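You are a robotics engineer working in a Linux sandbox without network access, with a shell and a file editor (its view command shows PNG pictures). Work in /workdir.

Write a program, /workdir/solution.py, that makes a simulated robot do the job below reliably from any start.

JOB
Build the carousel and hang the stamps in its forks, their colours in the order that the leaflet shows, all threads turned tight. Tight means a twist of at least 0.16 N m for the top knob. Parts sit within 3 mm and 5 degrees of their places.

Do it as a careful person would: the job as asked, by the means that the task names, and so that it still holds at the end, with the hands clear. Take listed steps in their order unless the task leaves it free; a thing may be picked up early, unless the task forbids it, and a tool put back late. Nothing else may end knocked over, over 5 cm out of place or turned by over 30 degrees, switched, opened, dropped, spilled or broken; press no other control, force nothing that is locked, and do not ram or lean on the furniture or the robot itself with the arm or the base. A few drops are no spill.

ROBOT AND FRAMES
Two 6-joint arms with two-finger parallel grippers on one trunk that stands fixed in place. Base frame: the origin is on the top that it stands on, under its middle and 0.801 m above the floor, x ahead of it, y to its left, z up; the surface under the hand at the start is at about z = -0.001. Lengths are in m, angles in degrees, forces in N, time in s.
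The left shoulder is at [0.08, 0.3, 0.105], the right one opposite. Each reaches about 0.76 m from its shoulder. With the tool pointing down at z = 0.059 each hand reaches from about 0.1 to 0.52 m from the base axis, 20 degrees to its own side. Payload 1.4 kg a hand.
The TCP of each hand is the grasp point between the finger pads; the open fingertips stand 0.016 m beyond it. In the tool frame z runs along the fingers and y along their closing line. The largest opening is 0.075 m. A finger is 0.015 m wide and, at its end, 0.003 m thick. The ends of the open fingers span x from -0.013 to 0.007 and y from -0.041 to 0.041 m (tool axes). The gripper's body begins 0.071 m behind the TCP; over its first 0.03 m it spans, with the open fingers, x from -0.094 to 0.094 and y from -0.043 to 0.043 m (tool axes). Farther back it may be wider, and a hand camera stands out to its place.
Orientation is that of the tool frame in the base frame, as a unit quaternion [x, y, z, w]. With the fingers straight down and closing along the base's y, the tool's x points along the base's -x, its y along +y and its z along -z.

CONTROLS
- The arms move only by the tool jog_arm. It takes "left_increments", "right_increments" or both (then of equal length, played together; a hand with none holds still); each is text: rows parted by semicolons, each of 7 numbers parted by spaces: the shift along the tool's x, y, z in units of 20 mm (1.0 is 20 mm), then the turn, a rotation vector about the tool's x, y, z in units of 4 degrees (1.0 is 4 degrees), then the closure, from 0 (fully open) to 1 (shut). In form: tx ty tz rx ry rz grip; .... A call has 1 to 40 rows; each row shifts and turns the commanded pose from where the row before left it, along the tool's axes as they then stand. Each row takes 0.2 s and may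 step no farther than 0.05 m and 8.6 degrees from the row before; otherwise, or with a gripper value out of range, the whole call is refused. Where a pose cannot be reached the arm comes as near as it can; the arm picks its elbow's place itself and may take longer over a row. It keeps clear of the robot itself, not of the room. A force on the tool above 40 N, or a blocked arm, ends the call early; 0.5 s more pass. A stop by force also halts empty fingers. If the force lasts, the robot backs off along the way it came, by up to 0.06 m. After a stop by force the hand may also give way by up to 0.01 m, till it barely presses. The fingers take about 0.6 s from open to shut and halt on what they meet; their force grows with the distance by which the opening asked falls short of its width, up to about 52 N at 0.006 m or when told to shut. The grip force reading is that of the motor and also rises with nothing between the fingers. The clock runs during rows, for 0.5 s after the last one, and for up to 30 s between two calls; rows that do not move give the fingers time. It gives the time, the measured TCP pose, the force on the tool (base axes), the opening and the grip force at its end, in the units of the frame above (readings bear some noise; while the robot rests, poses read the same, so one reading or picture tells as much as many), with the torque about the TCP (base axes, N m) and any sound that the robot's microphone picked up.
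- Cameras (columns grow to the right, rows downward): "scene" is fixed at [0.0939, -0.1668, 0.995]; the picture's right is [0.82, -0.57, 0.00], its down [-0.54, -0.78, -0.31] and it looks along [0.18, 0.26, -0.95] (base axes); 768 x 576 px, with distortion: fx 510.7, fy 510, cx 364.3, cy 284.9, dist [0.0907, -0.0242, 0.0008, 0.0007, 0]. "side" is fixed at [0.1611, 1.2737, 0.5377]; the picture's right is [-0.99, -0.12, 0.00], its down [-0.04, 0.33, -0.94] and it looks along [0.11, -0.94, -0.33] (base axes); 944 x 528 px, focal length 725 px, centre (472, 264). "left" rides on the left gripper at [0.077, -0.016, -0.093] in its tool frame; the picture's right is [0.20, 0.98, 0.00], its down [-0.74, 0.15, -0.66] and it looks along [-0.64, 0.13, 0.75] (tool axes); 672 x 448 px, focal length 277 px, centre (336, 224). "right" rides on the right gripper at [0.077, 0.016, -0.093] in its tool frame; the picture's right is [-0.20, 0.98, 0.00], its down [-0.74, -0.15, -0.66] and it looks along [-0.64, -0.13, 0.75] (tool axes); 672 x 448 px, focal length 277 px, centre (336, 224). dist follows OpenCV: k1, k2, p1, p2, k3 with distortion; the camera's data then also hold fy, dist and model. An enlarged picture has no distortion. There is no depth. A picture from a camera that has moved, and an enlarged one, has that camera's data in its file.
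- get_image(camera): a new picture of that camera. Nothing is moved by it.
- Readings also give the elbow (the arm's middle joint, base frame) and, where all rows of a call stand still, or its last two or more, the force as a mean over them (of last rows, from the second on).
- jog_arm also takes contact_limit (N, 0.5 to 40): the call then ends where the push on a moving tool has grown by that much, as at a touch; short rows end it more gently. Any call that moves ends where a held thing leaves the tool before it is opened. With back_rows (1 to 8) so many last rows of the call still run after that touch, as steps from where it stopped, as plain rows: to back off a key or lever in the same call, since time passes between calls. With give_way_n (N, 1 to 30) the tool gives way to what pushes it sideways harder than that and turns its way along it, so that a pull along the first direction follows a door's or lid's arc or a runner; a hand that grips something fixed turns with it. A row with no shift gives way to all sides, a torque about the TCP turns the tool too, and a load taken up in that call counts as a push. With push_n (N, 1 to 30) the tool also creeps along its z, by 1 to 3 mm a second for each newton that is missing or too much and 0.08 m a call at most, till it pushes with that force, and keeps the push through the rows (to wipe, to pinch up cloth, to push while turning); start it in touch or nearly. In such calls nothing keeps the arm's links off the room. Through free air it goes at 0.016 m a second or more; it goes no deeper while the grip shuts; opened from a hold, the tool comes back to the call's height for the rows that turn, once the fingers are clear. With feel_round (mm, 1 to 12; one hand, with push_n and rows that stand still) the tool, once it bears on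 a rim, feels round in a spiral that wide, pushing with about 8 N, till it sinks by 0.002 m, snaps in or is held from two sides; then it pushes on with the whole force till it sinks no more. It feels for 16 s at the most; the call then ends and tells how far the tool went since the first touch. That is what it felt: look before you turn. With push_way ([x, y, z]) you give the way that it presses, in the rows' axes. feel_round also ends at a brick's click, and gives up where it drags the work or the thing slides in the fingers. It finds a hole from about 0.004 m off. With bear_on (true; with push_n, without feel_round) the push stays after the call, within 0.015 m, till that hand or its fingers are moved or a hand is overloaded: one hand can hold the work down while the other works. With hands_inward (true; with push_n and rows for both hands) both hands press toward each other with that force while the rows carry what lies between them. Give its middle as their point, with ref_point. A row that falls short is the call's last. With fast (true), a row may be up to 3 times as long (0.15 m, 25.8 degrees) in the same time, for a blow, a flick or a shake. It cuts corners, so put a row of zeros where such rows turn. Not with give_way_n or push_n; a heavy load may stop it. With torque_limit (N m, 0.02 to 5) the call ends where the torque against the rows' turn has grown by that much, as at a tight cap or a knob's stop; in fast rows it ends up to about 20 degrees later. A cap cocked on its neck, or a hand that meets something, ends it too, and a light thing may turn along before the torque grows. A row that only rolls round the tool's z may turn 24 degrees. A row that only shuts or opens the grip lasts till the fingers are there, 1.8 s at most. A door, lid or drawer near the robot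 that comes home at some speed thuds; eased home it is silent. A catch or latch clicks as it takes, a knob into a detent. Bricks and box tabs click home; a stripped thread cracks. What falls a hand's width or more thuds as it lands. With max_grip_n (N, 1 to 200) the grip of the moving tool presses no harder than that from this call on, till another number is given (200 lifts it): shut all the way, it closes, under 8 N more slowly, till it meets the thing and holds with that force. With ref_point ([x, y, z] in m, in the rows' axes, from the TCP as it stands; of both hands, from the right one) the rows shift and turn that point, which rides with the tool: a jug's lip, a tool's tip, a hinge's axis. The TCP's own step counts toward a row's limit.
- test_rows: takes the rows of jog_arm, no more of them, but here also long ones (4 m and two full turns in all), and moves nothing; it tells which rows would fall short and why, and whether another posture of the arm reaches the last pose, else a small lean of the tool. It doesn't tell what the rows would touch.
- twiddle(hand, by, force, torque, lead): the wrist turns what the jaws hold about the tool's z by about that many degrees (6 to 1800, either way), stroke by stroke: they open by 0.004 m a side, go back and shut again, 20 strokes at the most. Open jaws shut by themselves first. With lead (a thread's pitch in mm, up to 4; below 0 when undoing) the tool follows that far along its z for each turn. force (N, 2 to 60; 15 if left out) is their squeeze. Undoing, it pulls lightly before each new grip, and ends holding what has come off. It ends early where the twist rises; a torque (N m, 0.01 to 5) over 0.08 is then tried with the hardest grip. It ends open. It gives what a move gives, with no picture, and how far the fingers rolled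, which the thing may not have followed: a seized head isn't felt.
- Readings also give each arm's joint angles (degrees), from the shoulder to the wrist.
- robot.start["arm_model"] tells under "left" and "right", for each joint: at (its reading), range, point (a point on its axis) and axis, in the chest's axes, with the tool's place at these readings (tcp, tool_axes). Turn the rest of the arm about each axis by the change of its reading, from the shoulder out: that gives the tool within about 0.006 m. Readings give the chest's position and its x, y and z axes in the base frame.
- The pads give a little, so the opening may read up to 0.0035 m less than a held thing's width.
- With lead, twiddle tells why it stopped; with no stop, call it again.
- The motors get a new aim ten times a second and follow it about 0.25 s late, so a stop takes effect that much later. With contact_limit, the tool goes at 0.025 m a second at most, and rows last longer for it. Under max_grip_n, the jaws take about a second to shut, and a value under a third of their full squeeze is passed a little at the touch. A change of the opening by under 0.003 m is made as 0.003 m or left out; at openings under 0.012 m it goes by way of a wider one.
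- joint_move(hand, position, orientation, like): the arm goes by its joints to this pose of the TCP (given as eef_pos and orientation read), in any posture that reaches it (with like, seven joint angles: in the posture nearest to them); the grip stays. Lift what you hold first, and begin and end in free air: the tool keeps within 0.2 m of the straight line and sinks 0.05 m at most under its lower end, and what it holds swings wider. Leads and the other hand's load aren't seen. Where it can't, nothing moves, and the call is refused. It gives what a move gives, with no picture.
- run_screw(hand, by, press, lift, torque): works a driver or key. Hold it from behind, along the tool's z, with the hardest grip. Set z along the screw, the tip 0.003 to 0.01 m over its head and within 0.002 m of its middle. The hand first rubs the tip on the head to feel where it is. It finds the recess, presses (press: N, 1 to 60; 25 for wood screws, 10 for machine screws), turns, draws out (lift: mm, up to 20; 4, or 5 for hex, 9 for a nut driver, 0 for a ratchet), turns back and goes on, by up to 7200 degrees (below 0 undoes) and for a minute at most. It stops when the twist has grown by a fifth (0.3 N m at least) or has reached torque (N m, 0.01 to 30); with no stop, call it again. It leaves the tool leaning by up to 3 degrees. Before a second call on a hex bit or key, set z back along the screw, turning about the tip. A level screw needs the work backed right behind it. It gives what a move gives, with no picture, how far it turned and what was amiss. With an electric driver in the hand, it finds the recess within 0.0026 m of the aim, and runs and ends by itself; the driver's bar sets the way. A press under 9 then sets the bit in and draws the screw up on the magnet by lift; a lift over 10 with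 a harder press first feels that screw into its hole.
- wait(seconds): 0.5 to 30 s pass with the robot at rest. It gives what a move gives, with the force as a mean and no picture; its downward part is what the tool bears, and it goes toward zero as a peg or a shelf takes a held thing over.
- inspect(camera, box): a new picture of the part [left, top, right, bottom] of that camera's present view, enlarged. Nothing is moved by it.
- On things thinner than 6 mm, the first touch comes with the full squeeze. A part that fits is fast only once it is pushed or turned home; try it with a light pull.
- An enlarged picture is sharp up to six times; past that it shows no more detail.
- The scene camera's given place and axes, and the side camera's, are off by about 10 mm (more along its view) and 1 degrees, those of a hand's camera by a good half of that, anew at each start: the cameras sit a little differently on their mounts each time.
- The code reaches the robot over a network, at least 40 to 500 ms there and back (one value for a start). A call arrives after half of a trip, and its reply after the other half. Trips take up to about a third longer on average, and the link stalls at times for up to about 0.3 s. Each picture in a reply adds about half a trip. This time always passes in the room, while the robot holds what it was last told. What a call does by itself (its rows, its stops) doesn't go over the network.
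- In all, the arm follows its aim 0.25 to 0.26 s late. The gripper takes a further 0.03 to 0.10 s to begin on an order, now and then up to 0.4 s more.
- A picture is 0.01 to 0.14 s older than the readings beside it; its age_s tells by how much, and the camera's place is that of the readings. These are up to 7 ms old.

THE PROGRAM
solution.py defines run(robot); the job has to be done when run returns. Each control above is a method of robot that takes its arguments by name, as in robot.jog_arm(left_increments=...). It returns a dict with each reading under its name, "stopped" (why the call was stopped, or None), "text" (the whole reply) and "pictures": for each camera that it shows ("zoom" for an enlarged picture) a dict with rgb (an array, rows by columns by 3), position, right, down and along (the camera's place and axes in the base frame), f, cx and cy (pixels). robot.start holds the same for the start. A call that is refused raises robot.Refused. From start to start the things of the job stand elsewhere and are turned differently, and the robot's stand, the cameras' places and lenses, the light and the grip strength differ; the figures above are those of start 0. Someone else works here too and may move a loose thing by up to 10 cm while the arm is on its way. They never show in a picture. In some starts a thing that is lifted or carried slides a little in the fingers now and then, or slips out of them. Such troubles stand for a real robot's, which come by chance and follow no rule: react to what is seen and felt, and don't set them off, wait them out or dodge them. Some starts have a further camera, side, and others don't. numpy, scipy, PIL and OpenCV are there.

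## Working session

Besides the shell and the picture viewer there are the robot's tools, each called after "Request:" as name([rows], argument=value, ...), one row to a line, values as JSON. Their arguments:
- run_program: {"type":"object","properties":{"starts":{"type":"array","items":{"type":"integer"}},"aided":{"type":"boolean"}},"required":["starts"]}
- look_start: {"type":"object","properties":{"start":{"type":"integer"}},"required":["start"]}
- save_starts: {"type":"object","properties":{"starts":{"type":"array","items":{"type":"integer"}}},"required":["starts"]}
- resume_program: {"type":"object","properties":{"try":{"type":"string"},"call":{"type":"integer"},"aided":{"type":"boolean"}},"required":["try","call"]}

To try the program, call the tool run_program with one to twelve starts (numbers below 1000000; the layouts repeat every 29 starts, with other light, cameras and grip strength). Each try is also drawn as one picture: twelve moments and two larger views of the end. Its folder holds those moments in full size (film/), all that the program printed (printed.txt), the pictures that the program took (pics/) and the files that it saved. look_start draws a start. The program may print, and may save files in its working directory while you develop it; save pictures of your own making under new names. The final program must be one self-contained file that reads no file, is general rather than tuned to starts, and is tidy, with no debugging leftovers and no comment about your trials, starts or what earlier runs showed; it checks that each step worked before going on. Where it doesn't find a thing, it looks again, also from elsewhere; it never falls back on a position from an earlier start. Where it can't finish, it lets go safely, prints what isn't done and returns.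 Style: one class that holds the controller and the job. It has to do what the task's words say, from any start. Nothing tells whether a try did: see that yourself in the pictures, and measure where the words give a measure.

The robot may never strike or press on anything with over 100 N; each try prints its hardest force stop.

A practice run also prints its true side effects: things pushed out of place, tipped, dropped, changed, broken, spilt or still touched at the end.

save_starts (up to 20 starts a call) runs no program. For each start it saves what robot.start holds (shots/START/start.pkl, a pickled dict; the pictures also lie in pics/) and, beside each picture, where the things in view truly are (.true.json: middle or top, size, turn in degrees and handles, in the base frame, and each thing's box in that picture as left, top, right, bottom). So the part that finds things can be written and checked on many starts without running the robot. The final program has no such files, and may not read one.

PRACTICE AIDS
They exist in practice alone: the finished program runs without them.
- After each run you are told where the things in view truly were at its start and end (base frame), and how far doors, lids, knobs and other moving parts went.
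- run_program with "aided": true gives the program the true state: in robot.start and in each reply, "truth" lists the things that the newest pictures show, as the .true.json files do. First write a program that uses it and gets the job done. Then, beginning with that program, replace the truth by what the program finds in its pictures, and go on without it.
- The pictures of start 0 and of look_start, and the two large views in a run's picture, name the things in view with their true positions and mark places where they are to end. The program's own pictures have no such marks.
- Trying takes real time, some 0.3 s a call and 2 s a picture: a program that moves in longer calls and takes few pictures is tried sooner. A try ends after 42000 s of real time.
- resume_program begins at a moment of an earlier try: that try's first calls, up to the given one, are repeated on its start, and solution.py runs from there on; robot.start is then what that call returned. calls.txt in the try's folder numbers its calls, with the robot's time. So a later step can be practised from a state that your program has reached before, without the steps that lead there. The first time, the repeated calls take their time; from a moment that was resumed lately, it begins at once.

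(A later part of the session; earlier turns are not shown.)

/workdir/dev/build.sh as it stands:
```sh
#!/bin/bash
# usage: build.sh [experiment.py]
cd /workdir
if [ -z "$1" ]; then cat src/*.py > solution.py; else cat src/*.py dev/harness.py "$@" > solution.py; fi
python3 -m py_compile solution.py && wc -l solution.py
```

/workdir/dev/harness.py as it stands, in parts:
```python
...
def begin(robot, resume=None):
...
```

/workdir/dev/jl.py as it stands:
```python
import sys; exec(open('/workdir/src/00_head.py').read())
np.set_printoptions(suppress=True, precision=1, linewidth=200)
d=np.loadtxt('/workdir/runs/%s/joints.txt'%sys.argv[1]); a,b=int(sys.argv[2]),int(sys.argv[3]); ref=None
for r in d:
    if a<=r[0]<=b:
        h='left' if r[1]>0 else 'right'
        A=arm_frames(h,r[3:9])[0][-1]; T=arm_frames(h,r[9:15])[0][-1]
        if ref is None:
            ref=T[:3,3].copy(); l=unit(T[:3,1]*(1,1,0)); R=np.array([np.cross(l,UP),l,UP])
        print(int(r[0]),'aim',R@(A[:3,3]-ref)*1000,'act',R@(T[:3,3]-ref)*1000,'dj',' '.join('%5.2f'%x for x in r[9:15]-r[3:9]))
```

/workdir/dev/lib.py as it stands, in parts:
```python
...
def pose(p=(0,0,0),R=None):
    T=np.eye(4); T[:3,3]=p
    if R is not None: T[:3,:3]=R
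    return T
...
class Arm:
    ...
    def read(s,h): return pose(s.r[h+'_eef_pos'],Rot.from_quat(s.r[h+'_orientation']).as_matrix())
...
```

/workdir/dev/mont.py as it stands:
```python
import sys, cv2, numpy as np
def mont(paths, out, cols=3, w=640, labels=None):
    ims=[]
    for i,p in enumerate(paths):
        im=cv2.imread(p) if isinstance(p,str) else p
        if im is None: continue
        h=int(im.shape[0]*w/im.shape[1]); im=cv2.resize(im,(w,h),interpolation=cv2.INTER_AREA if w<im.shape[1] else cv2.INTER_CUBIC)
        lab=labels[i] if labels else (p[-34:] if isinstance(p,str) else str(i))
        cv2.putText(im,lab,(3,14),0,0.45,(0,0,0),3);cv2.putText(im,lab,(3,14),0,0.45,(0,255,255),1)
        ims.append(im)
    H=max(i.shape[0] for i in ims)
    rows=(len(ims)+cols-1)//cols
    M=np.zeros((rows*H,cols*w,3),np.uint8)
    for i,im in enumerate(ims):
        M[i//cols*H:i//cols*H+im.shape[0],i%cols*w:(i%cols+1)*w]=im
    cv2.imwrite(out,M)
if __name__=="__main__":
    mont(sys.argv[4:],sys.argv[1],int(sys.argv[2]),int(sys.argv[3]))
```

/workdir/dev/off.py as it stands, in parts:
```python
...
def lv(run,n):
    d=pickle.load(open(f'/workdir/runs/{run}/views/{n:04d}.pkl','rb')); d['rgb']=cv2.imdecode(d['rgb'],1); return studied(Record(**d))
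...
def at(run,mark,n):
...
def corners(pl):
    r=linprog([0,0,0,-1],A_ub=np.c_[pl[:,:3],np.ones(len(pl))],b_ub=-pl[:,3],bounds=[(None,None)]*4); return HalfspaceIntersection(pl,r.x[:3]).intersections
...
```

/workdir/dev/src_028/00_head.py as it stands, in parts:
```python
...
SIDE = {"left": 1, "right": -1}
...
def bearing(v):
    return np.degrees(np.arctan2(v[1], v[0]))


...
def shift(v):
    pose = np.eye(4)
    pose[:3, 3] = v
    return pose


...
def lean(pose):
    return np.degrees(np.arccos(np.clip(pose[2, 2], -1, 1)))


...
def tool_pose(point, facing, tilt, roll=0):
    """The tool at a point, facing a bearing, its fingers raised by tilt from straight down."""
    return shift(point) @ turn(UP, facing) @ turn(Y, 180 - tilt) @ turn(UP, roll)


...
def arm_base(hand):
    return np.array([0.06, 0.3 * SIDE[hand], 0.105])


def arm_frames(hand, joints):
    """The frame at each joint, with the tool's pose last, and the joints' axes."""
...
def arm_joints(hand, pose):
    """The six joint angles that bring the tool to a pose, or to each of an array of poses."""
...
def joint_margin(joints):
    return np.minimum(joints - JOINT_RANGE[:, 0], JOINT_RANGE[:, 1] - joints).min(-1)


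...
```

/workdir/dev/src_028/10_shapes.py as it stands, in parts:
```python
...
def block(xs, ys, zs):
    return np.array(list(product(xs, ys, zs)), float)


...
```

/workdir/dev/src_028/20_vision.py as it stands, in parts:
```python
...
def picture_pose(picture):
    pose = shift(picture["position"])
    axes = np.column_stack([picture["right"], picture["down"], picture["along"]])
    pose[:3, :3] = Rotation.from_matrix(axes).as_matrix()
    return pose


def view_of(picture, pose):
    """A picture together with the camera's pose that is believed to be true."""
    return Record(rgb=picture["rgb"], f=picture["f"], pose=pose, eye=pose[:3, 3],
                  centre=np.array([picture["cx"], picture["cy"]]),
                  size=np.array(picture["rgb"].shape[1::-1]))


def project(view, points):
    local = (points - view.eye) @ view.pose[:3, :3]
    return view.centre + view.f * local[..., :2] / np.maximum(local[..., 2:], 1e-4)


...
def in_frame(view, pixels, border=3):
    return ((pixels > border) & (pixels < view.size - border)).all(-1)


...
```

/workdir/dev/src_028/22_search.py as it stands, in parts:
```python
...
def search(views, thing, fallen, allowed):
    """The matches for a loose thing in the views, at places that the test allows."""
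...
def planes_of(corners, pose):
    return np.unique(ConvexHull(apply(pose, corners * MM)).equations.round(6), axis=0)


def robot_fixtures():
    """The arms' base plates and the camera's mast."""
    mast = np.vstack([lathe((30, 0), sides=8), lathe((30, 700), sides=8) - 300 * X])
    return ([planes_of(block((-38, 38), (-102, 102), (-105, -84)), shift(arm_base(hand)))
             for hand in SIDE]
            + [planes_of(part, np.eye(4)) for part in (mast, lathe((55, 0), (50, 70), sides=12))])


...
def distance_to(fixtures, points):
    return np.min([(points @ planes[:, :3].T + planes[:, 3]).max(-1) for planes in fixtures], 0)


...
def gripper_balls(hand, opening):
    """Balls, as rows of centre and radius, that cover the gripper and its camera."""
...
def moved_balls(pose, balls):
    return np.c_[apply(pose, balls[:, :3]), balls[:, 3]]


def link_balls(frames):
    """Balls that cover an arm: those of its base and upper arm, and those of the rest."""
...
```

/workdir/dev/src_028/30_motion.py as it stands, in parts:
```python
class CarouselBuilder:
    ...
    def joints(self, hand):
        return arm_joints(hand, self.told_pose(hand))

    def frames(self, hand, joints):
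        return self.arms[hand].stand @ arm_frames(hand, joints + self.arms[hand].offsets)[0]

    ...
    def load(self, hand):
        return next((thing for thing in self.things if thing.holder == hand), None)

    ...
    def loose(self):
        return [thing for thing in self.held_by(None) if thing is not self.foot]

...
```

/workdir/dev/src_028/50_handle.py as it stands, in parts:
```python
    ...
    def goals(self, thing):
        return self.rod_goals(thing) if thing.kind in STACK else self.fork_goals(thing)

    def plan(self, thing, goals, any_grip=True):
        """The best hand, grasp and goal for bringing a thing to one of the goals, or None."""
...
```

```bash
cd /workdir && dev/R 029_start43 630 660; dev/R 029_start43 1215 1400
```

```text
[635 t656 c79] rod [-0.7 0.5 221.6] lean 0.7 [0.76, 0.66, 0.64, 0.44]
[640 t661 c79] rod [2.6 1.2 212.7] lean 0.3 [0.74, 0.58, 0.71, 0.42]
[644 t664 c80] rod [-0.9 -2.4 210.8] lean 0.1 [0.75, 0.62, 0.73, 0.48]
[650 t668 c81] rod [-0.1 0.3 212.3] lean 0.1 [0.75, 0.61, 0.73, 0.43]
[655 t674 c81] down 199 True [-1.3, -2.7, -1.8, -1.0, -1.0]
[657 t674 c82] rod [3.6 2.5 199.6] lean 0.2 [0.74, 0.64, 0.69, 0.39]
Looking again: the small wheel did not go over the rod.
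[1215 t1298 c142] fork [-0.4 1.6 1.1] [-2.2 0.3 -0.1] [0.66, 0.63]
[1223 t1300 c142] PICK pink stamp right cost 10.7 grip 60/16 pick 90/38 place 29/39 [338. 101. 195.] [296. 106. 129.] -60
[1230 t1322 c144] see pink stamp [0.66] [0. 0.8 0.2 0.7 -1.3 0.4]
[1232 t1323 c144] see pink stamp [0.67] [0.8 1.2 0.4 0.4 -0.5 -0.5]
[1239 t1329 c145] see pink stamp [0.63] [-1.6 0.8 2.4 7.2 -1.2 24.3]
[1240 t1329 c146] fork [0.2 0.2 7.1] [4. 5.9 22.7] [0.6, 0.71]
[1242 t1337 c147] fork [4.4 -1.3 2.8] [0.8 -0.7 -0.8] [0.7, 0.63]
Looking again: the right arm cannot reach.
[1247 t1352 c150] turn large wheel -60
[1247 t1352 c150] turn small wheel 0
[1261 t1359 c155] find pink stamp False False
[1277 t1363 c156] PICK pink stamp right cost 2.2 grip 60/16 pick 70/38 place 71/37 [292. 97. 198.] [299. 105. 130.] 0
[1282 t1377 c157] see pink stamp [0.43] [-0.6 -0.9 0.9 0.1 1.5 -3.6]
[1284 t1378 c157] see pink stamp [0.55] [1.4 1.1 -0.1 -0. 1.6 0.7]
[1288 t1383 c157] see pink stamp [0.65] [2.5 3.3 -1.9 1. -2.1 0.8]
[1292 t1386 c159] fork [28.8 -10.3 9.] [3.6 6.3 -15.7] [0.66, 0.47]
[1296 t1391 c160] fork [17.5 -0.8 14.5] [2. -3. -1.2] [0.66, 0.51]
[1302 t1398 c161] fork [10.4 0.3 7.2] [2.1 -8. -0.1] [0.66, 0.49]
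[1310 t1407 c163] fork unseen [0.41, 0.49]
Looking again: the pink stamp is not seen at the small wheel.
[1314 t1419 c165] turn large wheel 6
[1314 t1419 c165] turn small wheel 3
[1329 t1430 c170] PICK pink stamp right cost 4.3 grip 60/16 pick 70/48 place 67/51 [287. 71. 192.] [292. 80. 128.] 0
[1333 t1438 c171] see pink stamp [0.65] [5.1 4.8 4.8 4. -1.8 5.6]
[1335 t1440 c171] see pink stamp [0.68] [0.5 -0.1 -0.7 0.2 0. -0.3]
[1342 t1446 c171] see pink stamp [0.68] [0.1 2.7 -0.4 -0.7 0.8 0.5]
[1343 t1446 c172] fork [-0.6 -0.7 4.8] [0.2 0.5 6.1] [0.67, 0.53]
[1345 t1448 c174] fork [2.9 0.9 4.] [-0.2 0.1 -1.4] [0.71, 0.56]
[1353 t1457 c175] fork [-0.9 -0.5 -0.2] [0.5 0. -3.1] [0.71, 0.62]
[1372 t1460 c175] PICK teal stamp right cost 9.2 grip 60/16 pick 40/48 place 33/48 [201. 275. 67.] [264. 128. 131.] 0
[1375 t1465 c175] see teal stamp [0.76] [0.1 0.6 6.2 0.5 0.4 0.4]
[1377 t1468 c175] see teal stamp [0.77] [2.1 0.4 2. -0.1 0.2 -0.2]
[1384 t1474 c176] see teal stamp [0.75] [-1.5 0.1 -0.5 -0.4 -0.5 -0.6]
[1388 t1478 c177] fork [35.2 -0.3 5.7] [0.6 0.3 0.6] [0.72, 0.59]
[1393 t1484 c178] fork [25.1 -1. 9.8] [0.1 0.2 -0.3] [0.77, 0.62]
[1396 t1488 c180] fork [1.6 -0.4 9.2] [1.4 0.8 -1.1] [0.71, 0.61]
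```

```bash
cd /workdir && cat > dev/FT <<'E'
#!/bin/bash
# FT run hand from to
awk -v a=$3 -v b=$4 '$1>=a && $1<=b && $2!="test_rows"' /workdir/runs/$1/replies.txt | sed -E "s/^([0-9]+) .*time_s: ([0-9.]+).*$2_eef_pos: (\[[^]]*\]).*$2_contact_force: (\[[^]]*\]).*$2_torque: (\[[^]]*\]) \| $2_width: ([0-9.]+).*$2_joint angles: (\[[^]]*\]).*/\1 t\2 \3 F\4 T\5 w\6 \7/"
E
chmod +x dev/FT; dev/FT 029_start32 left 640 650; dev/FT 029_start32 left 698 708; dev/FT 029_start42 left 606 613; ls runs/029_start32/ov | grep "^06[4]\|^070"; python3 dev/mont.py /tmp/m.png 2 600 runs/029_start32/ov/064[13]* runs/029_start32/ov/0701* runs/029_start42/ov/0607*
```

```text
640 t897.7 [0.3637, -0.2072, 0.1216] F[-4.6, 10.7, -2.9] T[0.0, 0.02, -0.07] w0.04 [62.0, 45.5, 0.0, 50.5, 40.9, 104.8, 17.2]
642 t901.4 [0.3609, -0.2067, 0.0611] F[-1.9, 4.6, 0.8] T[0.09, 0.03, -0.02] w0.04 [62.2, 45.6, 0.0, 63.5, 28.7, 104.9, 17.8]
644 t904.0 [0.3745, -0.2189, 0.0496] F[-3.9, 4.5, 6.0] T[0.21, -0.05, 0.12] w0.04 [61.7, 49.8, 0.0, 59.5, 27.2, 105.1, 17.3]
645 t905.2 [0.3745, -0.219, 0.0492] F[-0.9, -2.4, 10.9] T[0.34, -0.08, 0.09] w0.04 [61.7, 49.7, 0.0, 59.8, 26.9, 105.1, 17.5]
646 t906.4 [0.374, -0.2192, 0.0485] F[-7.9, 9.6, 10.7] T[0.16, -0.09, 0.18] w0.04 [61.7, 49.8, 0.0, 59.9, 26.8, 105.0, 17.4]
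647 t907.6 [0.3749, -0.2192, 0.0481] F[-3.8, -0.5, 14.4] T[0.44, -0.16, 0.19] w0.04 [61.5, 50.0, 0.0, 59.3, 27.3, 104.6, 17.4]
648 t909.5 [0.3606, -0.2042, 0.0464] F[4.4, -7.9, 0.2] T[-0.02, -0.07, 0.01] w0.04 [61.9, 46.7, 0.0, 64.3, 28.2, 104.1, 17.8]
649 t912.6 [0.3625, -0.2044, 0.1083] F[-4.5, 8.6, -2.4] T[-0.03, -0.04, 0.0] w0.04 [61.6, 46.7, 0.0, 50.2, 42.1, 103.7, 17.7]
698 t972.7 [0.3697, -0.2144, 0.0547] F[5.4, -10.0, 0.3] T[0.08, 0.04, 0.05] w0.04 [61.6, 49.5, 0.0, 57.8, 31.0, 104.2, 17.5]
699 t973.8 [0.3704, -0.215, 0.0572] F[4.5, -8.0, 0.8] T[0.02, 0.02, 0.03] w0.04 [61.6, 49.1, 0.0, 58.3, 30.3, 104.3, 17.1]
700 t974.9 [0.3726, -0.2162, 0.0603] F[-2.0, 3.7, -1.9] T[0.01, 0.0, 0.01] w0.04 [61.5, 49.2, 0.0, 57.7, 30.3, 104.2, 17.1]
702 t977.4 [0.3867, -0.228, 0.0463] F[-3.2, 3.7, 0.1] T[-0.01, -0.02, 0.06] w0.04 [60.8, 54.3, 0.0, 52.0, 30.1, 104.0, 16.8]
703 t978.5 [0.3874, -0.2286, 0.0454] F[4.6, -8.7, 2.1] T[0.14, 0.02, 0.02] w0.04 [60.8, 54.4, 0.0, 52.0, 29.8, 104.0, 16.8]
704 t979.8 [0.3869, -0.2289, 0.0446] F[-5.1, 9.9, -1.3] T[-0.11, -0.05, 0.0] w0.04 [60.9, 54.9, 0.0, 51.1, 30.6, 103.9, 16.5]
705 t980.9 [0.3863, -0.2282, 0.0454] F[-4.2, 8.4, -0.8] T[-0.1, -0.11, 0.02] w0.04 [60.8, 55.2, 0.0, 50.3, 31.6, 103.9, 16.6]
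706 t982.6 [0.374, -0.2133, 0.0564] F[4.1, -8.2, 0.6] T[-0.07, -0.05, -0.02] w0.04 [61.2, 50.0, 0.0, 56.6, 31.9, 104.0, 17.2]
707 t985.8 [0.3741, -0.2128, 0.1197] F[-6.0, 11.0, -4.3] T[-0.06, -0.06, 0.0] w0.04 [61.1, 52.4, 0.0, 37.5, 48.5, 103.9, 17.3]
606 t809.7 [0.1563, 0.0966, 0.0817] F[-2.8, 0.3, 2.9] T[0.04, -0.01, 0.03] w0.0331 [76.1, -48.4, 0.0, 154.4, 26.2, 110.3, 18.6]
608 t812.2 [0.1651, 0.0813, 0.0676] F[-2.2, -0.1, 13.7] T[1.49, 1.35, -0.08] w0.0331 [72.7, -42.1, 0.0, 156.0, 17.9, 106.4, 16.1]
609 t813.4 [0.1651, 0.0813, 0.0662] F[-1.0, 2.8, 12.9] T[1.56, 1.45, -0.1] w0.0331 [72.5, -41.9, 0.0, 156.0, 17.8, 106.1, 16.0]
610 t814.6 [0.165, 0.0816, 0.0663] F[-1.2, 1.6, 23.5] T[2.75, 2.45, -0.17] w0.0331 [72.4, -42.4, 0.0, 156.4, 17.6, 105.9, 16.0]
611 t815.7 [0.1638, 0.0812, 0.0656] F[-0.7, 6.7, 24.2] T[2.77, 2.73, -0.45] w0.0331 [73.2, -41.8, 0.0, 156.1, 17.7, 106.6, 16.0]
612 t817.1 [0.1651, 0.0821, 0.0699] F[1.0, -0.3, 13.7] T[1.56, 1.45, -0.16] w0.0331 [73.1, -43.2, 0.0, 156.3, 17.9, 107.2, 16.2]
613 t820.7 [0.1612, 0.0954, 0.1408] F[0.1, 0.0, -3.5] T[-0.08, 0.0, 0.0] w0.0331 [76.4, -47.4, 0.0, 141.6, 36.9, 112.3, 18.3]
0641_left_small_wheel.jpg
0643_left_small_wheel.jpg
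0701_left_small_wheel.jpg
```

View /tmp/m.png

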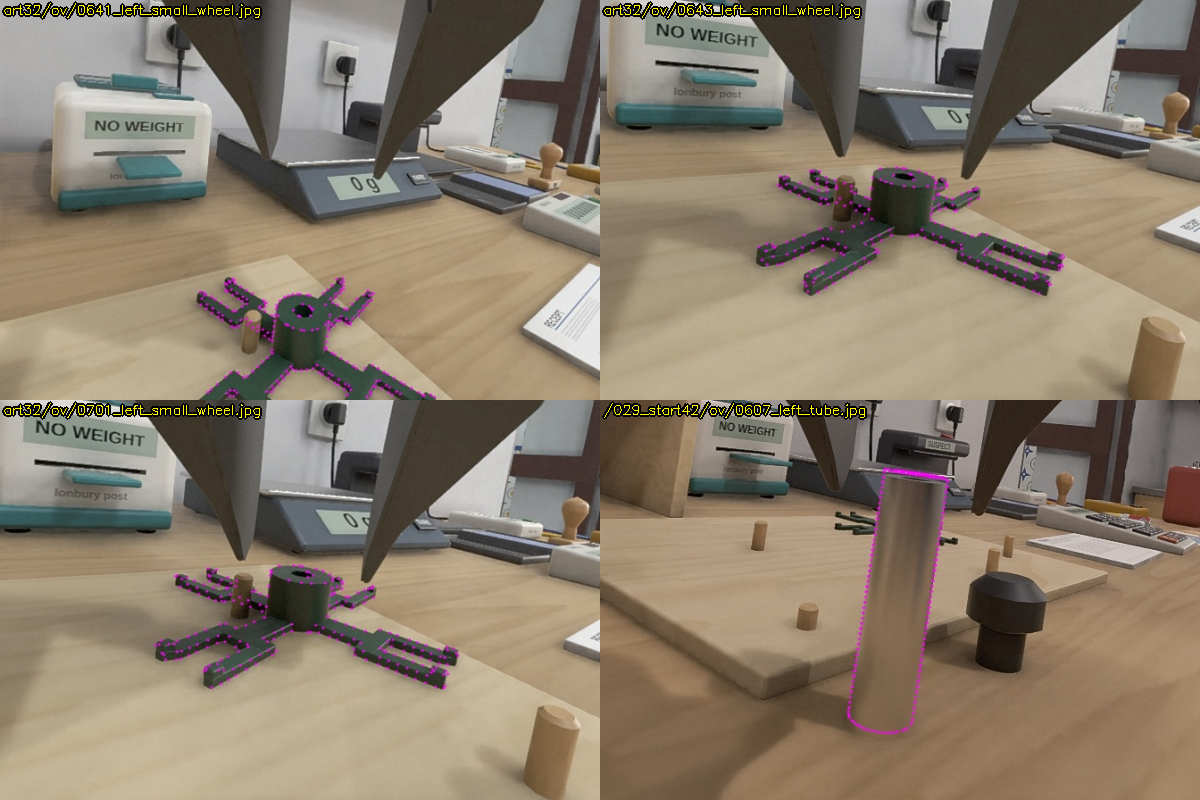

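```bash
cd /workdir && python3 dev/jl.py 029_start32 696 706; grep "^70[0-9] " runs/029_start32/match.txt; dev/R 029_start32 740 775; python3 - <<'E'
exec(open('dev/off.py').read())
b=at('029_start42',602,610); h='left'
for n in (606,608,610):
    b=at('029_start42',602,n); j=b.joints(h); fr=b.frames(h,j)
    near,far=link_balls(fr); g=moved_balls(fr[-1],gripper_balls(h,0.034)); balls=np.vstack([far,g])
    d=cdist(balls[:,:3],near[:,:3])-near[:,3]-balls[:,3:]
    print(n,j,'tool',fr[-1,:3,3]*1000)
    print(' far vs near',(d[:len(far)].min(1)*1000).round(), d[:len(far)].argmin(1))
    k=d[len(far):].min(1).argmin(); print(' grip vs near',d[len(far):].min()*1000,k,d[len(far)+k].argmin(),g[k]*1000)
    print(' far balls',(far[8:]*1000).round())
    print(' fix',((distance_to(b.fixtures,balls[:,:3])-balls[:,3]).min()*1000))
E
grep "^60[0-3] \|^59[0-9] " runs/029_start42/replies.txt | grep test_rows | cut -c1-250
```

```text
696 aim [-0.6  2.2 -1.2] act [0. 0. 0.] dj  0.11  1.33 -2.90  1.91 -0.12  0.34
698 aim [  0.4   2.  -57. ] act [ -3.2   1.  -62.4] dj  0.19 -0.06  0.95 -0.15 -0.07  0.11
699 aim [  0.4   2.  -57. ] act [ -2.2   1.  -59.9] dj  0.22 -0.33  1.13 -0.56  0.06 -0.19
700 aim [  0.4   2.  -57. ] act [  0.2   1.5 -56.8] dj  0.06 -0.30  0.63 -0.63 -0.02 -0.20
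702 aim [ 16.7   2.2 -74.1] act [ 18.6   1.2 -70.8] dj  0.07 -0.54  0.82 -1.32  0.17  0.02
703 aim [ 16.7   2.2 -74.1] act [ 19.5   1.2 -71.7] dj  0.03 -0.42  0.88 -1.66  0.17  0.08
704 aim [ 16.7   2.2 -74.1] act [ 19.3   0.6 -72.5] dj  0.08  0.01  0.09 -0.97  0.08 -0.25
705 aim [ 16.7   2.2 -74.1] act [ 18.4   0.8 -71.7] dj  0.11  0.31 -0.92  0.25  0.13 -0.24
706 aim [  0.6   2.8 -56.2] act [ -0.5   4.6 -60.7] dj -0.18  0.48 -0.31  0.70 -0.26 -0.02
700 steer 3 [ 0.5  0.4 -0.2  0.2  0.2  0.2]
701 left small wheel 0.73 [ 0.7  0.4  0.8 -0.3 -0.  -0.1]
705 steer 4 [-0.5  2.3 -2.3  0.1  0.4  0.2]
[750 t1019 c93] PICK small wheel left cost 5.9 grip 14/16 pick -80/42 place 0/42 [380. -214. 26.] [315. 155. 176.] 0
[755 t1043 c94] see small wheel [0.72] [0.8 -1.5 4.5 -0.7 -0.1 0.1]
[758 t1048 c95] see small wheel [0.67] [0.8 0.1 0.3 0.1 0.1 0.1]
[765 t1057 c95] see small wheel [0.7] [0.3 0.6 -0.2 0.5 -0.3 5.]
[772 t1073 c96] rod [-4.2 -3.1 227.4] lean 0.9 [0.74, 0.72, 0.7, 0.63]
590 test_rows left hand would fall short: row 1 (row 1: the arm would meet the robot's body; short by 0.129 m and 13.0 degrees; no clear posture reaches the last pose from here; it does with the tool turned by [4.0, 11.0, -9.0] degrees about the base
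591 test_rows every row is in reach
592 test_rows every row is in reach
593 test_rows every row is in reach
594 test_rows left hand would fall short: row 1 (row 1: the arm would meet the robot's body; short by 0.143 m and 19.0 degrees; another posture of the arm reaches the last pose)
595 test_rows left hand would fall short: row 1 (row 1: the arm would meet the robot's body; short by 0.145 m and 19.0 degrees; another posture of the arm reaches the last pose)
596 test_rows left hand would fall short: row 1 (row 1: the arm would meet the robot's body; short by 0.114 m and 16.0 degrees; another posture of the arm reaches the last pose)
597 test_rows left hand would fall short: row 1 (row 1: the arm would meet the robot's body; short by 0.104 m and 6.0 degrees; another posture of the arm reaches the last pose)
598 test_rows left hand would fall short: row 1 (row 1: the arm would meet the robot's body; short by 0.107 m and 7.0 degrees; another posture of the arm reaches the last pose)
599 test_rows every row is in reach
600 test_rows left hand would fall short: row 1 (row 1: the arm would meet the robot's body; short by 0.124 m and 11.0 degrees; another posture of the arm reaches the last pose)
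601 test_rows left hand would fall short: row 1 (row 1: the arm would meet the robot's body; short by 0.124 m and 12.0 degrees; another posture of the arm reaches the last pose)
602 test_rows every row is in reach
603 test_rows every row is in reachTraceback (most recent call last):
  File "<stdin>", line 2, in <module>
  File "<string>", line 35, in at
  File "<string>", line 27, in load_mark
FileNotFoundError: [Errno 2] No such file or directory: '/workdir/runs/029_start42/mark_0602.pkl'
```

```bash
cd /workdir && cat >> dev/off.py <<'E'
def atn(run,n): return at(run,max(int(l.split()[0]) for l in open(f'/workdir/runs/{run}/marks.txt') if int(l.split()[0])<=n),n)
E
python3 - <<'E'
exec(open('dev/off.py').read())
h='left'
for n in (606,608,610):
    b=atn('029_start42',n); j=b.joints(h); fr=b.frames(h,j)
    near,far=link_balls(fr); g=moved_balls(fr[-1],gripper_balls(h,0.034)); balls=np.vstack([far,g])
    d=cdist(balls[:,:3],near[:,:3])-near[:,3]-balls[:,3:]
    print(n,j,'tool',fr[-1,:3,3]*1000, b.arms[h].offsets)
    print(' far vs near',(d[:len(far)].min(1)*1000).round(), d[:len(far)].argmin(1))
    k=d[len(far):].min(1).argmin(); print(' grip vs near',d[len(far):].min()*1000,k,d[len(far)+k].argmin(),g[k]*1000)
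    if n==610: print(' far balls',(far[7:]*1000).round().tolist(), (near[:4]*1000).round().tolist())
    print(' fix',((distance_to(b.fixtures,balls[:,:3])-balls[:,3]).min()*1000))
E
dev/R 029_start42 655 690 | head -12; dev/FT 029_start42 left 668 680
```

```text
606 [ 75.99 -48.41 154.37  26.26 110.14  18.46] tool [155.61  99.11  76.2 ] [-0.68  0.72 -0.44  0.96 -1.39 -0.9 ]
 far vs near [-22. -13.   3.  18.  34.  50.  65.  80.  82.  76.  72. 114. 146.] [10 10  9  8  7  7  6  5  5  2  2  2  2]
 grip vs near 25.04502287947397 0 2 [ 54.31 191.01  76.84  19.  ]
 fix 36.83537539132717
608 [ 72.67 -42.13 155.88  18.01 106.37  16.08] tool [164.74  83.75  62.05] [-0.68  0.72 -0.44  0.96 -1.39 -0.9 ]
 far vs near [-22. -13.   2.  16.  31.  46.  61.  75.  77.  75.  76. 118. 149.] [10 10  9  8  7  6  6  5  5  2  2  2  2]
 grip vs near 41.488933487055334 0 2 [ 65.07 177.4   64.29  19.  ]
 fix 24.293279535882675
610 [ 72.3  -42.38 156.31  17.62 105.79  15.94] tool [164.64  84.05  60.76] [-0.68  0.72 -0.44  0.96 -1.39 -0.9 ]
 far vs near [-22. -13.   1.  16.  30.  45.  60.  73.  75.  73.  74. 116. 148.] [10 10  9  8  7  6  6  5  5  2  2  2  2]
 grip vs near 41.42750488623974 0 2 [ 65.23 177.97  63.    19.  ]
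 far balls [[87.0, 212.0, 253.0, 40.0], [87.0, 212.0, 253.0, 38.0], [96.0, 187.0, 228.0, 38.0], [105.0, 161.0, 203.0, 38.0], [113.0, 135.0, 232.0, 36.0], [120.0, 114.0, 256.0, 36.0]] [[60.0, 301.0, 31.0, 50.0], [63.0, 291.0, 66.0, 50.0], [66.0, 282.0, 101.0, 50.0], [66.0, 282.0, 101.0, 42.0]]
 fix 23.003332412529875
[682 t852 c82] PICK tube left cost 1.5 grip 57/16 pick -90/57 place -2/57 [169. 84. 65.] [304. 224. 109.] 0
[686 t884 c82] see tube [0.91] [-0.7 1.6 -6.3 -0.4 0.2 -0.]
[688 t887 c82] see tube [0.8] [1.7 -0.1 0.2 0.2 0. -0.2]
```

```bash
cd /workdir && python3 - <<'E'
exec(open('dev/off.py').read())
import glob
b=atn('029_start42',606)
ims=[]
best=[]
for f in sorted(glob.glob('runs/029_start42/views/*.pkl')):
    d=pickle.load(open(f,'rb')); v=Record(**d)
    for h in SIDE:
        p=np.array([0.06,0.2*SIDE[h],0.03]); px=project(v,p); dist=(p-v.eye)@v.pose[:3,2]
        if dist>0.05 and in_frame(v,px,60): best.append((v.camera=='scene',-v.f/dist,v.n,h))
best.sort(); sel=[x for x in best if not x[0]][:3]+[x for x in best if x[0]][:1]; print(sel)
for k,(_,_,n,h) in enumerate(sel):
    v=lv('029_start42',n); im=(255*(v.rgb[...,::-1]/255.)**0.6).astype('u1').copy()
    c=corners(robot_fixtures()[0 if h=='left' else 1])
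    for a,bb in combinations(c,2):
        if (np.abs(a-bb)>1e-4).sum()==1 and min((a-v.eye)@v.pose[:3,2],(bb-v.eye)@v.pose[:3,2])>0.02: cv2.line(im,tuple(project(v,a).astype(int).tolist()),tuple(project(v,bb).astype(int).tolist()),(255,0,255),1)
    cv2.imwrite(f'/tmp/b{k}.png',im)
E
python3 dev/mont.py /tmp/m.png 2 600 /tmp/b[0-3].png
```

```text
[(False, np.float64(-1446.6911614172573), 688, 'right'), (False, np.float64(-1365.4102288145357), 692, 'right'), (False, np.float64(-1161.84962069403), 686, 'right'), (True, np.float64(-1335.8376085162674), 9, 'left')]
```

View /tmp/m.png

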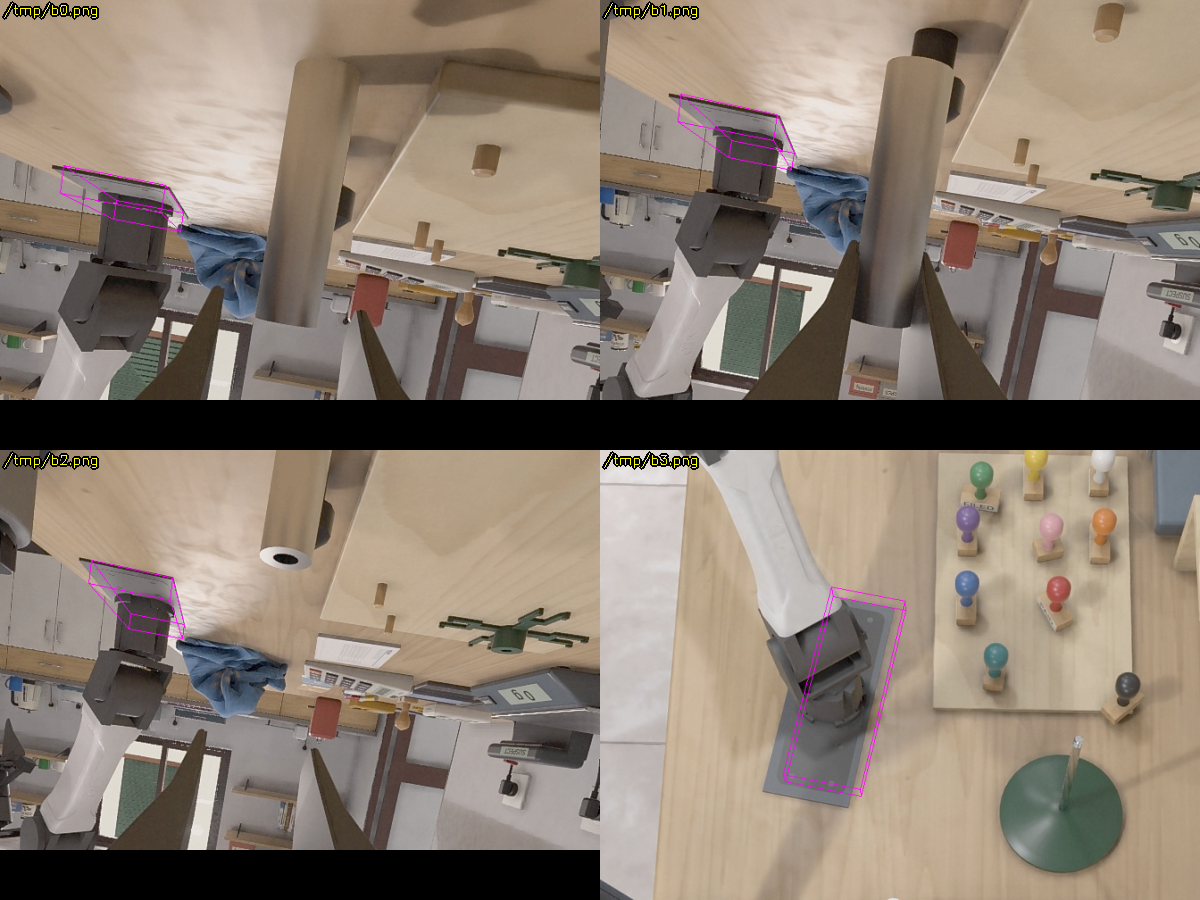

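```bash
cd /workdir && python3 - <<'E'
exec(open('dev/off.py').read())
b=atn('029_start42',590)
ans=[l.split(' ',2)[2] for l in open('runs/029_start42/replies.txt') if 590<=int(l.split()[0])<=602]
def test(hand,ps):
    a=ans.pop(0); fr=arm_frames(hand,ps[0])[0]; g=moved_balls(fr[-1],gripper_balls(hand,0.034))
    out=[round(1000*(distance_to([planes_of(block((-38,38),(-102,102),(-105,z-105)),shift(arm_base(hand)))],g[:,:3])-g[:,3]).min()) for z in (21,45,62)]
    print(hand,(fr[-1,:3,3]*1000).round(),round(180-lean(fr[-1])),'cam',(g[0,:3]*1000).round(),out,'NO' if 'no clear' in a else 'ok'); return a
b.test=test
t=[t for t in b.loose() if t.kind=='tube'][0]
b.plan(t,b.goals(t))
E
grep -h "no clear" runs/02[2-9]*/replies.txt | wc -l
```

```text
left [168.  82.  70.] 58 cam [ 83. 188.  51.] [11, -9, -9] NO
left [167.  81.  70.] 58 cam [ 65. 171.  52.] [12, 8, 8] ok
left [155.  97.  83.] 58 cam [ 53. 186.  65.] [25, 1, -7] ok
left [155.  97. 143.] 58 cam [ 54. 187. 125.] [85, 61, 44] ok
left [167.  81.  70.] 58 cam [ 51. 151.  52.] [28, 28, 28] ok
left [151.  94.  83.] 58 cam [ 36. 164.  65.] [25, 15, 15] ok
left [152.  94. 143.] 58 cam [ 37. 165. 125.] [85, 61, 44] ok
left [168.  81.  70.] 51 cam [ 83. 188.  68.] [28, 4, -9] ok
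left [160.  97.  85.] 51 cam [ 74. 204.  83.] [43, 19, 2] ok
left [160.  98. 145.] 51 cam [ 75. 205. 143.] [103, 79, 62] ok
left [168.  81.  70.] 51 cam [ 65. 172.  68.] [28, 7, 7] ok
left [156.  95.  86.] 51 cam [ 54. 186.  84.] [44, 20, 3] ok
left [157.  95. 146.] 51 cam [ 55. 186. 144.] [104, 80, 63] ok
404
```

```bash
cd /workdir && python3 - <<'E'
exec(open('dev/off.py').read())
import json
j=json.load(open('start0/pics/000_side.json')); print(list(j))
im=cv2.imread('start0/pics/000_side.png'); j['rgb']=im
v=view_of(j,picture_pose(j))
T=shift([0.3991,0.2972,0.1146]); T[:3,:3]=Rotation.from_quat([-0.002,1,-0.002,0.004]).as_matrix()
g=moved_balls(T,gripper_balls('left',0.075)); g=g[g[:,3]>0]
px=project(v,g[:,:3]); S=4
big=cv2.resize(im,None,fx=S,fy=S,interpolation=cv2.INTER_CUBIC)
for p,b in list(zip(px,g))[:7]: cv2.circle(big,tuple((p*S).astype(int).tolist()),int(S*b[3]*v.f/norm(b[:3]-v.eye)),(255,0,255),1)
c=(px.mean(0)*S).astype(int); cv2.imwrite('/tmp/m.png',cv2.resize(big[max(c[1]-450,0):c[1]+850,c[0]-400:c[0]+1500],None,fx=.6,fy=.6,interpolation=cv2.INTER_AREA))
E
```

```text
['position', 'right', 'down', 'along', 'f', 'cx', 'cy', 'age_s']
```

View /tmp/m.png

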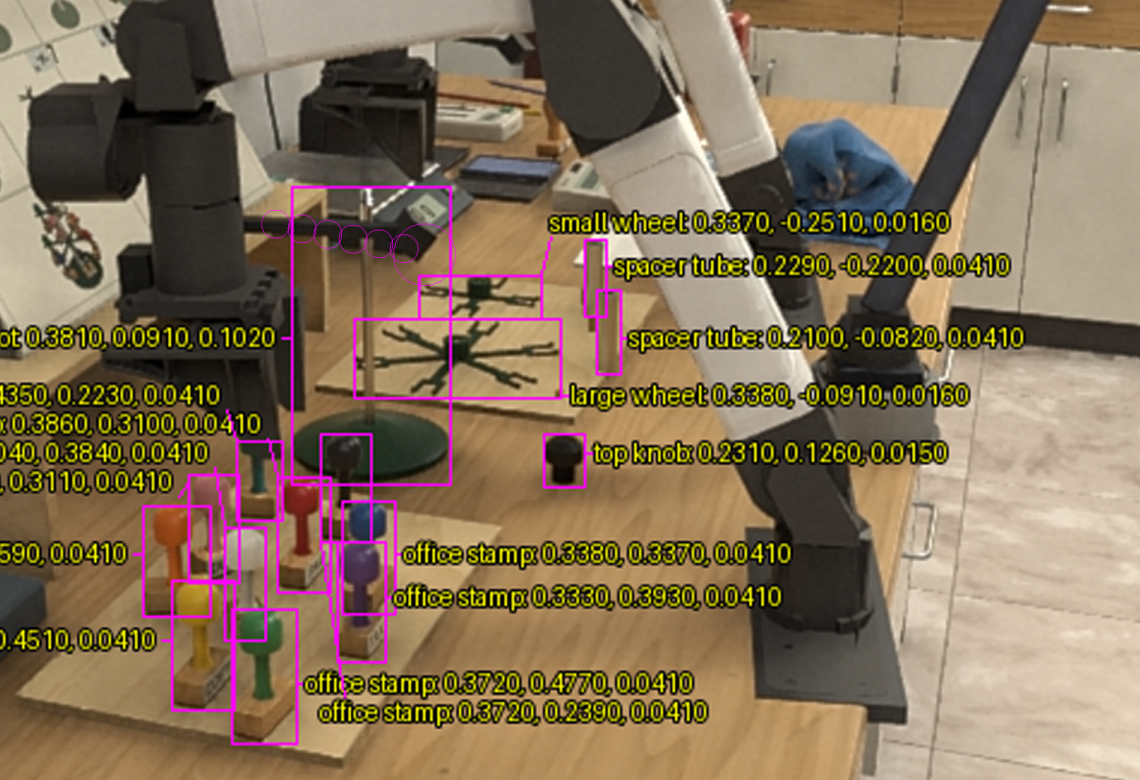

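```bash
cd /workdir && cat > dev/e13.py <<'E'
def run(robot):
    b = begin(robot, '029_start42/mark_0589.pkl'); h = 'left'
    def probe(toolat, zs):
        ps = [arm_joints(h, toolat(z)) for z in zs]
        ps = [p for p in ps if joint_margin(p) > 0]
        if not ps: return '   x'
        pre = list(np.linspace(b.arms[h].aim, ps[0], 9)[1:-1])
        t = b.test(h, pre + ps); m = re.search(r"fall short: row (\d+)", t)
        if not m: return '   .' if len(ps) == len(zs) else '   ,'
        k = int(m[1]) - 1 - len(pre)
        return '   ?' if k < 0 else '%4d' % (zs[k] * 1000) if 'body' in t else '   j'
    zs = np.arange(0.13, 0.0, -0.004)
    for facing, tilt in ((-50, 50), (-20, 50)):
        print('camera height at refusal', facing, tilt)
        for y in np.arange(0.24, 0.05, -0.02):
            print('%3d' % (y * 1000), ''.join(probe(lambda z: tool_pose((x, y, z), facing, tilt) @ shift((-0.087, 0.018, 0.104)), zs) for x in np.arange(0.02, 0.19, 0.02)))
    print('fingertip height')
    for y in np.arange(0.2, 0.01, -0.03):
        print('%3d' % (y * 1000), ''.join(probe(lambda z: tool_pose((x, y, z + 0.014), bearing((x - 0.06, y - 0.3)) - 90, -10), zs) for x in np.arange(-0.02, 0.15, 0.02)))
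E
grep -n "058\|059" runs/029_start42/marks.txt; dev/build.sh dev/e13.py
```

```text
20:588 0588
2362 solution.py
```

Request:
resume_program(try="029_start42", call=589)

```text
start 42: the program crashed; ended at 794 s after 0 calls; force stops 0; side effects: none; picture: runs/030_start42/film.png
truly, at the start (base frame, m): carousel foot middle [0.306, 0.224, 0.101], turned -85.0 degrees; spacer tube middle [0.171, 0.083, 0.032], turned 139.0 degrees; large wheel middle [0.338, 0.038, 0.015], turned -80.0 degrees; office stamp middle [0.263, 0.431, 0.04], turned -52.0 degrees; office stamp middle [0.295, 0.514, 0.04], turned -80.0 degrees; office stamp middle [0.215, 0.573, 0.04], turned -80.0 degrees; office stamp middle [0.165, 0.542, 0.04], turned 1.0 degrees; office stamp middle [0.174, 0.419, 0.04], turned -80.0 degrees; office stamp middle [0.346, 0.344, 0.04], turned -128.0 degrees; spacer tube middle [0.248, -0.14, 0.04], turned -66.0 degrees; small wheel middle [0.395, -0.112, 0.015], turned -80.0 degrees; office stamp middle [0.282, 0.585, 0.04], turned -80.0 degrees; office stamp middle [0.161, 0.49, 0.04], turned -80.0 degrees; office stamp middle [0.216, 0.349, 0.04], turned -87.0 degrees; office stamp middle [0.244, 0.498, 0.04], turned -154.0 degrees; top knob middle [0.184, 0.013, 0.014], turned 166.0 degrees
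truly, at the end (base frame, m): carousel foot middle [0.306, 0.224, 0.101], turned -85.0 degrees; spacer tube middle [0.171, 0.083, 0.032], turned 139.0 degrees; large wheel middle [0.306, 0.224, 0.097], turned 129.0 degrees; office stamp middle [0.262, 0.279, 0.077], turned -141.0 degrees; office stamp middle [0.236, 0.212, 0.077], turned -81.0 degrees; office stamp middle [0.281, 0.157, 0.077], turned -21.0 degrees; office stamp middle [0.351, 0.169, 0.077], turned 40.0 degrees; office stamp middle [0.377, 0.234, 0.077], turned 99.0 degrees; office stamp middle [0.331, 0.29, 0.077], turned 159.0 degrees; spacer tube middle [0.307, 0.223, 0.054], turned 21.0 degrees; small wheel middle [0.395, -0.112, 0.015], turned -80.0 degrees; office stamp middle [0.282, 0.585, 0.04], turned -80.0 degrees; office stamp middle [0.161, 0.49, 0.04], turned -80.0 degrees; office stamp middle [0.216, 0.349, 0.04], turned -87.0 degrees; office stamp middle [0.244, 0.498, 0.04], turned -154.0 degrees; top knob middle [0.184, 0.013, 0.014], turned 166.0 degrees
Traceback (most recent call last):
  File "solution.py", line 2345, in run
    b = begin(robot, '029_start42/mark_0589.pkl'); h = 'left'
  File "solution.py", line 2329, in begin
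    state, TAP.start, TAP.n = pickle.load(open('/workdir/runs/' + resume, 'rb'))
                                          ~~~~^^^^^^^^^^^^^^^^^^^^^^^^^^^^^^^^^
FileNotFoundError: [Errno 2] No such file or directory: '/workdir/runs/029_start42/mark_0589.pkl'
```

```bash
cd /workdir && cat $(ls -d runs/* | tail -1)/log.txt
```

```text
(no output)
```

```bash
cd /workdir && sed -i 's/mark_0589/mark_0588/' dev/e13.py && dev/build.sh dev/e13.py
```

```text
2362 solution.py
```

Request:
resume_program(try="029_start42", call=588)

```text
start 42: the program ran to its end; ended at 900 s after 241 calls; force stops 0; side effects: none; picture: runs/031_start42/film.png
truly, at the start (base frame, m): carousel foot middle [0.306, 0.224, 0.101], turned -85.0 degrees; spacer tube middle [0.171, 0.083, 0.032], turned 139.0 degrees; large wheel middle [0.338, 0.038, 0.015], turned -80.0 degrees; office stamp middle [0.263, 0.431, 0.04], turned -52.0 degrees; office stamp middle [0.295, 0.514, 0.04], turned -80.0 degrees; office stamp middle [0.215, 0.573, 0.04], turned -80.0 degrees; office stamp middle [0.165, 0.542, 0.04], turned 1.0 degrees; office stamp middle [0.174, 0.419, 0.04], turned -80.0 degrees; office stamp middle [0.346, 0.344, 0.04], turned -128.0 degrees; spacer tube middle [0.248, -0.14, 0.04], turned -66.0 degrees; small wheel middle [0.395, -0.112, 0.015], turned -80.0 degrees; office stamp middle [0.282, 0.585, 0.04], turned -80.0 degrees; office stamp middle [0.161, 0.49, 0.04], turned -80.0 degrees; office stamp middle [0.216, 0.349, 0.04], turned -87.0 degrees; office stamp middle [0.244, 0.498, 0.04], turned -154.0 degrees; top knob middle [0.184, 0.013, 0.014], turned 166.0 degrees
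truly, at the end (base frame, m): carousel foot middle [0.306, 0.224, 0.101], turned -85.0 degrees; spacer tube middle [0.171, 0.083, 0.032], turned 139.0 degrees; large wheel middle [0.306, 0.224, 0.097], turned 129.0 degrees; office stamp middle [0.262, 0.279, 0.077], turned -141.0 degrees; office stamp middle [0.236, 0.212, 0.077], turned -81.0 degrees; office stamp middle [0.281, 0.157, 0.077], turned -21.0 degrees; office stamp middle [0.351, 0.169, 0.077], turned 40.0 degrees; office stamp middle [0.377, 0.234, 0.077], turned 99.0 degrees; office stamp middle [0.331, 0.29, 0.077], turned 159.0 degrees; spacer tube middle [0.307, 0.223, 0.054], turned 21.0 degrees; small wheel middle [0.395, -0.112, 0.015], turned -80.0 degrees; office stamp middle [0.282, 0.585, 0.04], turned -80.0 degrees; office stamp middle [0.161, 0.49, 0.04], turned -80.0 degrees; office stamp middle [0.216, 0.349, 0.04], turned -87.0 degrees; office stamp middle [0.244, 0.498, 0.04], turned -154.0 degrees; top knob middle [0.184, 0.013, 0.014], turned 166.0 degrees
```

```bash
cd /workdir && cat $(ls -d runs/* | tail -1)/log.txt
```

```text
camera height at refusal -50 50
240    ?   ?   ?   ? 130  53   .   .   .
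220   61   ?   ? 130  61  53   .   .   .
200   61  61  61  61  61   .   .   .   .
180    .  61  61  61   .   .   .   .   .
160    .   .   .   .   .   .   .   .   .
140    .   .   .   .   .   .   .   .   .
120    .   .   .   .   .   .   .   .   .
100    .   .   .   .   .   .   .   .   .
 80    .   .   .   .   .   .   .   .   .
 60   49   .   .   .   .   .   .   .   .
camera height at refusal -20 50
240  126   ?   ?   ?   ? 109   .   .   .
220   61  93   ?   ?  61   .   .   .   .
200   61  61  61  61  61   .   .   .   .
180    .  53  61  61  41   .   .   .   .
160    .   .   .   .   .   .   .   .   .
140    .   .   .   .   .   .   .   .   .
120    .   .   .   .   .   .   .   .   .
100    .   .   .   .   .   .   .   .   .
 80    .   .   .   .   .   .   .   .   .
 60   45   .   .   .   .   .   .   .   .
fingertip height
200    x   x  73  77  77  77  73  61  25
170    .   .  13  57  61  57  29   .   .
140    .   .   .   .   .   .   .   .   .
110    ?   ?   .   .  53  61  17   .   .
 80    ? 130 130 130 130  93  49   .   .
 50    ?   ?   ? 130 130 130  85  37   .
 20    ?   ? 130 130 130 130  97  49  13
```

```bash
cd /workdir && python3 dev/mont.py /tmp/m.png 3 440 runs/029_start43/ov/{1232,1239,1240,1242,1248,1282,1288,1292,1302}*; dev/FT 029_start43 right 1231 1246
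```

```text
1231 t1323.1 [0.334, 0.0866, 0.2111] F[7.1, 7.8, 6.2] T[-0.14, 0.03, -0.1] w0.04 [48.8, 31.3, 0.0, 48.4, 70.9, 64.8, -35.1]
1233 t1324.8 [0.3334, 0.1022, 0.1949] F[0.5, 0.4, 2.0] T[-0.04, 0.04, 0.01] w0.04 [50.1, 32.2, 0.0, 51.1, 66.4, 65.1, -34.0]
1234 t1325.6 [0.3342, 0.1029, 0.1928] F[-2.0, -2.2, 0.8] T[-0.05, 0.09, 0.0] w0.04 [50.1, 32.5, 0.0, 51.0, 66.3, 65.1, -34.1]
1235 t1326.4 [0.3362, 0.1046, 0.1937] F[-4.8, -6.0, -4.7] T[0.05, 0.02, 0.04] w0.04 [50.3, 32.8, 0.0, 50.4, 66.2, 65.8, -33.5]
1236 t1327.2 [0.3358, 0.1038, 0.1916] F[6.2, 4.7, 4.7] T[-0.03, 0.05, 0.06] w0.04 [50.3, 32.8, 0.0, 50.9, 66.1, 65.8, -33.5]
1237 t1328.2 [0.3335, 0.1028, 0.1928] F[1.3, 0.6, 2.9] T[0.0, 0.11, 0.07] w0.0223 [50.2, 32.3, 0.0, 51.4, 66.1, 65.1, -33.6]
1238 t1329.0 [0.335, 0.1023, 0.1986] F[-5.7, -5.1, -4.6] T[0.06, 0.03, 0.03] w0.0223 [50.1, 32.8, 0.0, 49.4, 67.4, 65.3, -33.6]
1241 t1336.7 [0.2897, 0.1015, 0.1933] F[4.3, 7.5, 2.8] T[-0.06, 0.07, 0.05] w0.0223 [64.8, 40.3, 0.0, 34.4, 86.7, 114.2, 50.8]
1243 t1339.2 [0.29, 0.1014, 0.1928] F[-0.6, -0.3, 0.0] T[-0.01, 0.02, -0.01] w0.0333 [64.8, 40.3, 0.0, 34.4, 86.8, 114.2, 50.7]
1245 t1348.5 [0.1985, -0.5496, 0.2218] F[-2.3, 2.7, -4.8] T[-0.04, -0.07, 0.02] w0.0464 [-61.4, -8.1, 0.0, 90.9, 70.9, 89.5, 0.8]
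1246 t1352.4 [-0.2228, -0.6489, 0.208] F[5.2, 7.3, -5.8] T[-0.05, 0.06, 0.02] w0.0464 [-129.0, 26.5, 0.0, 54.5, 69.8, 90.5, 1.4]
```

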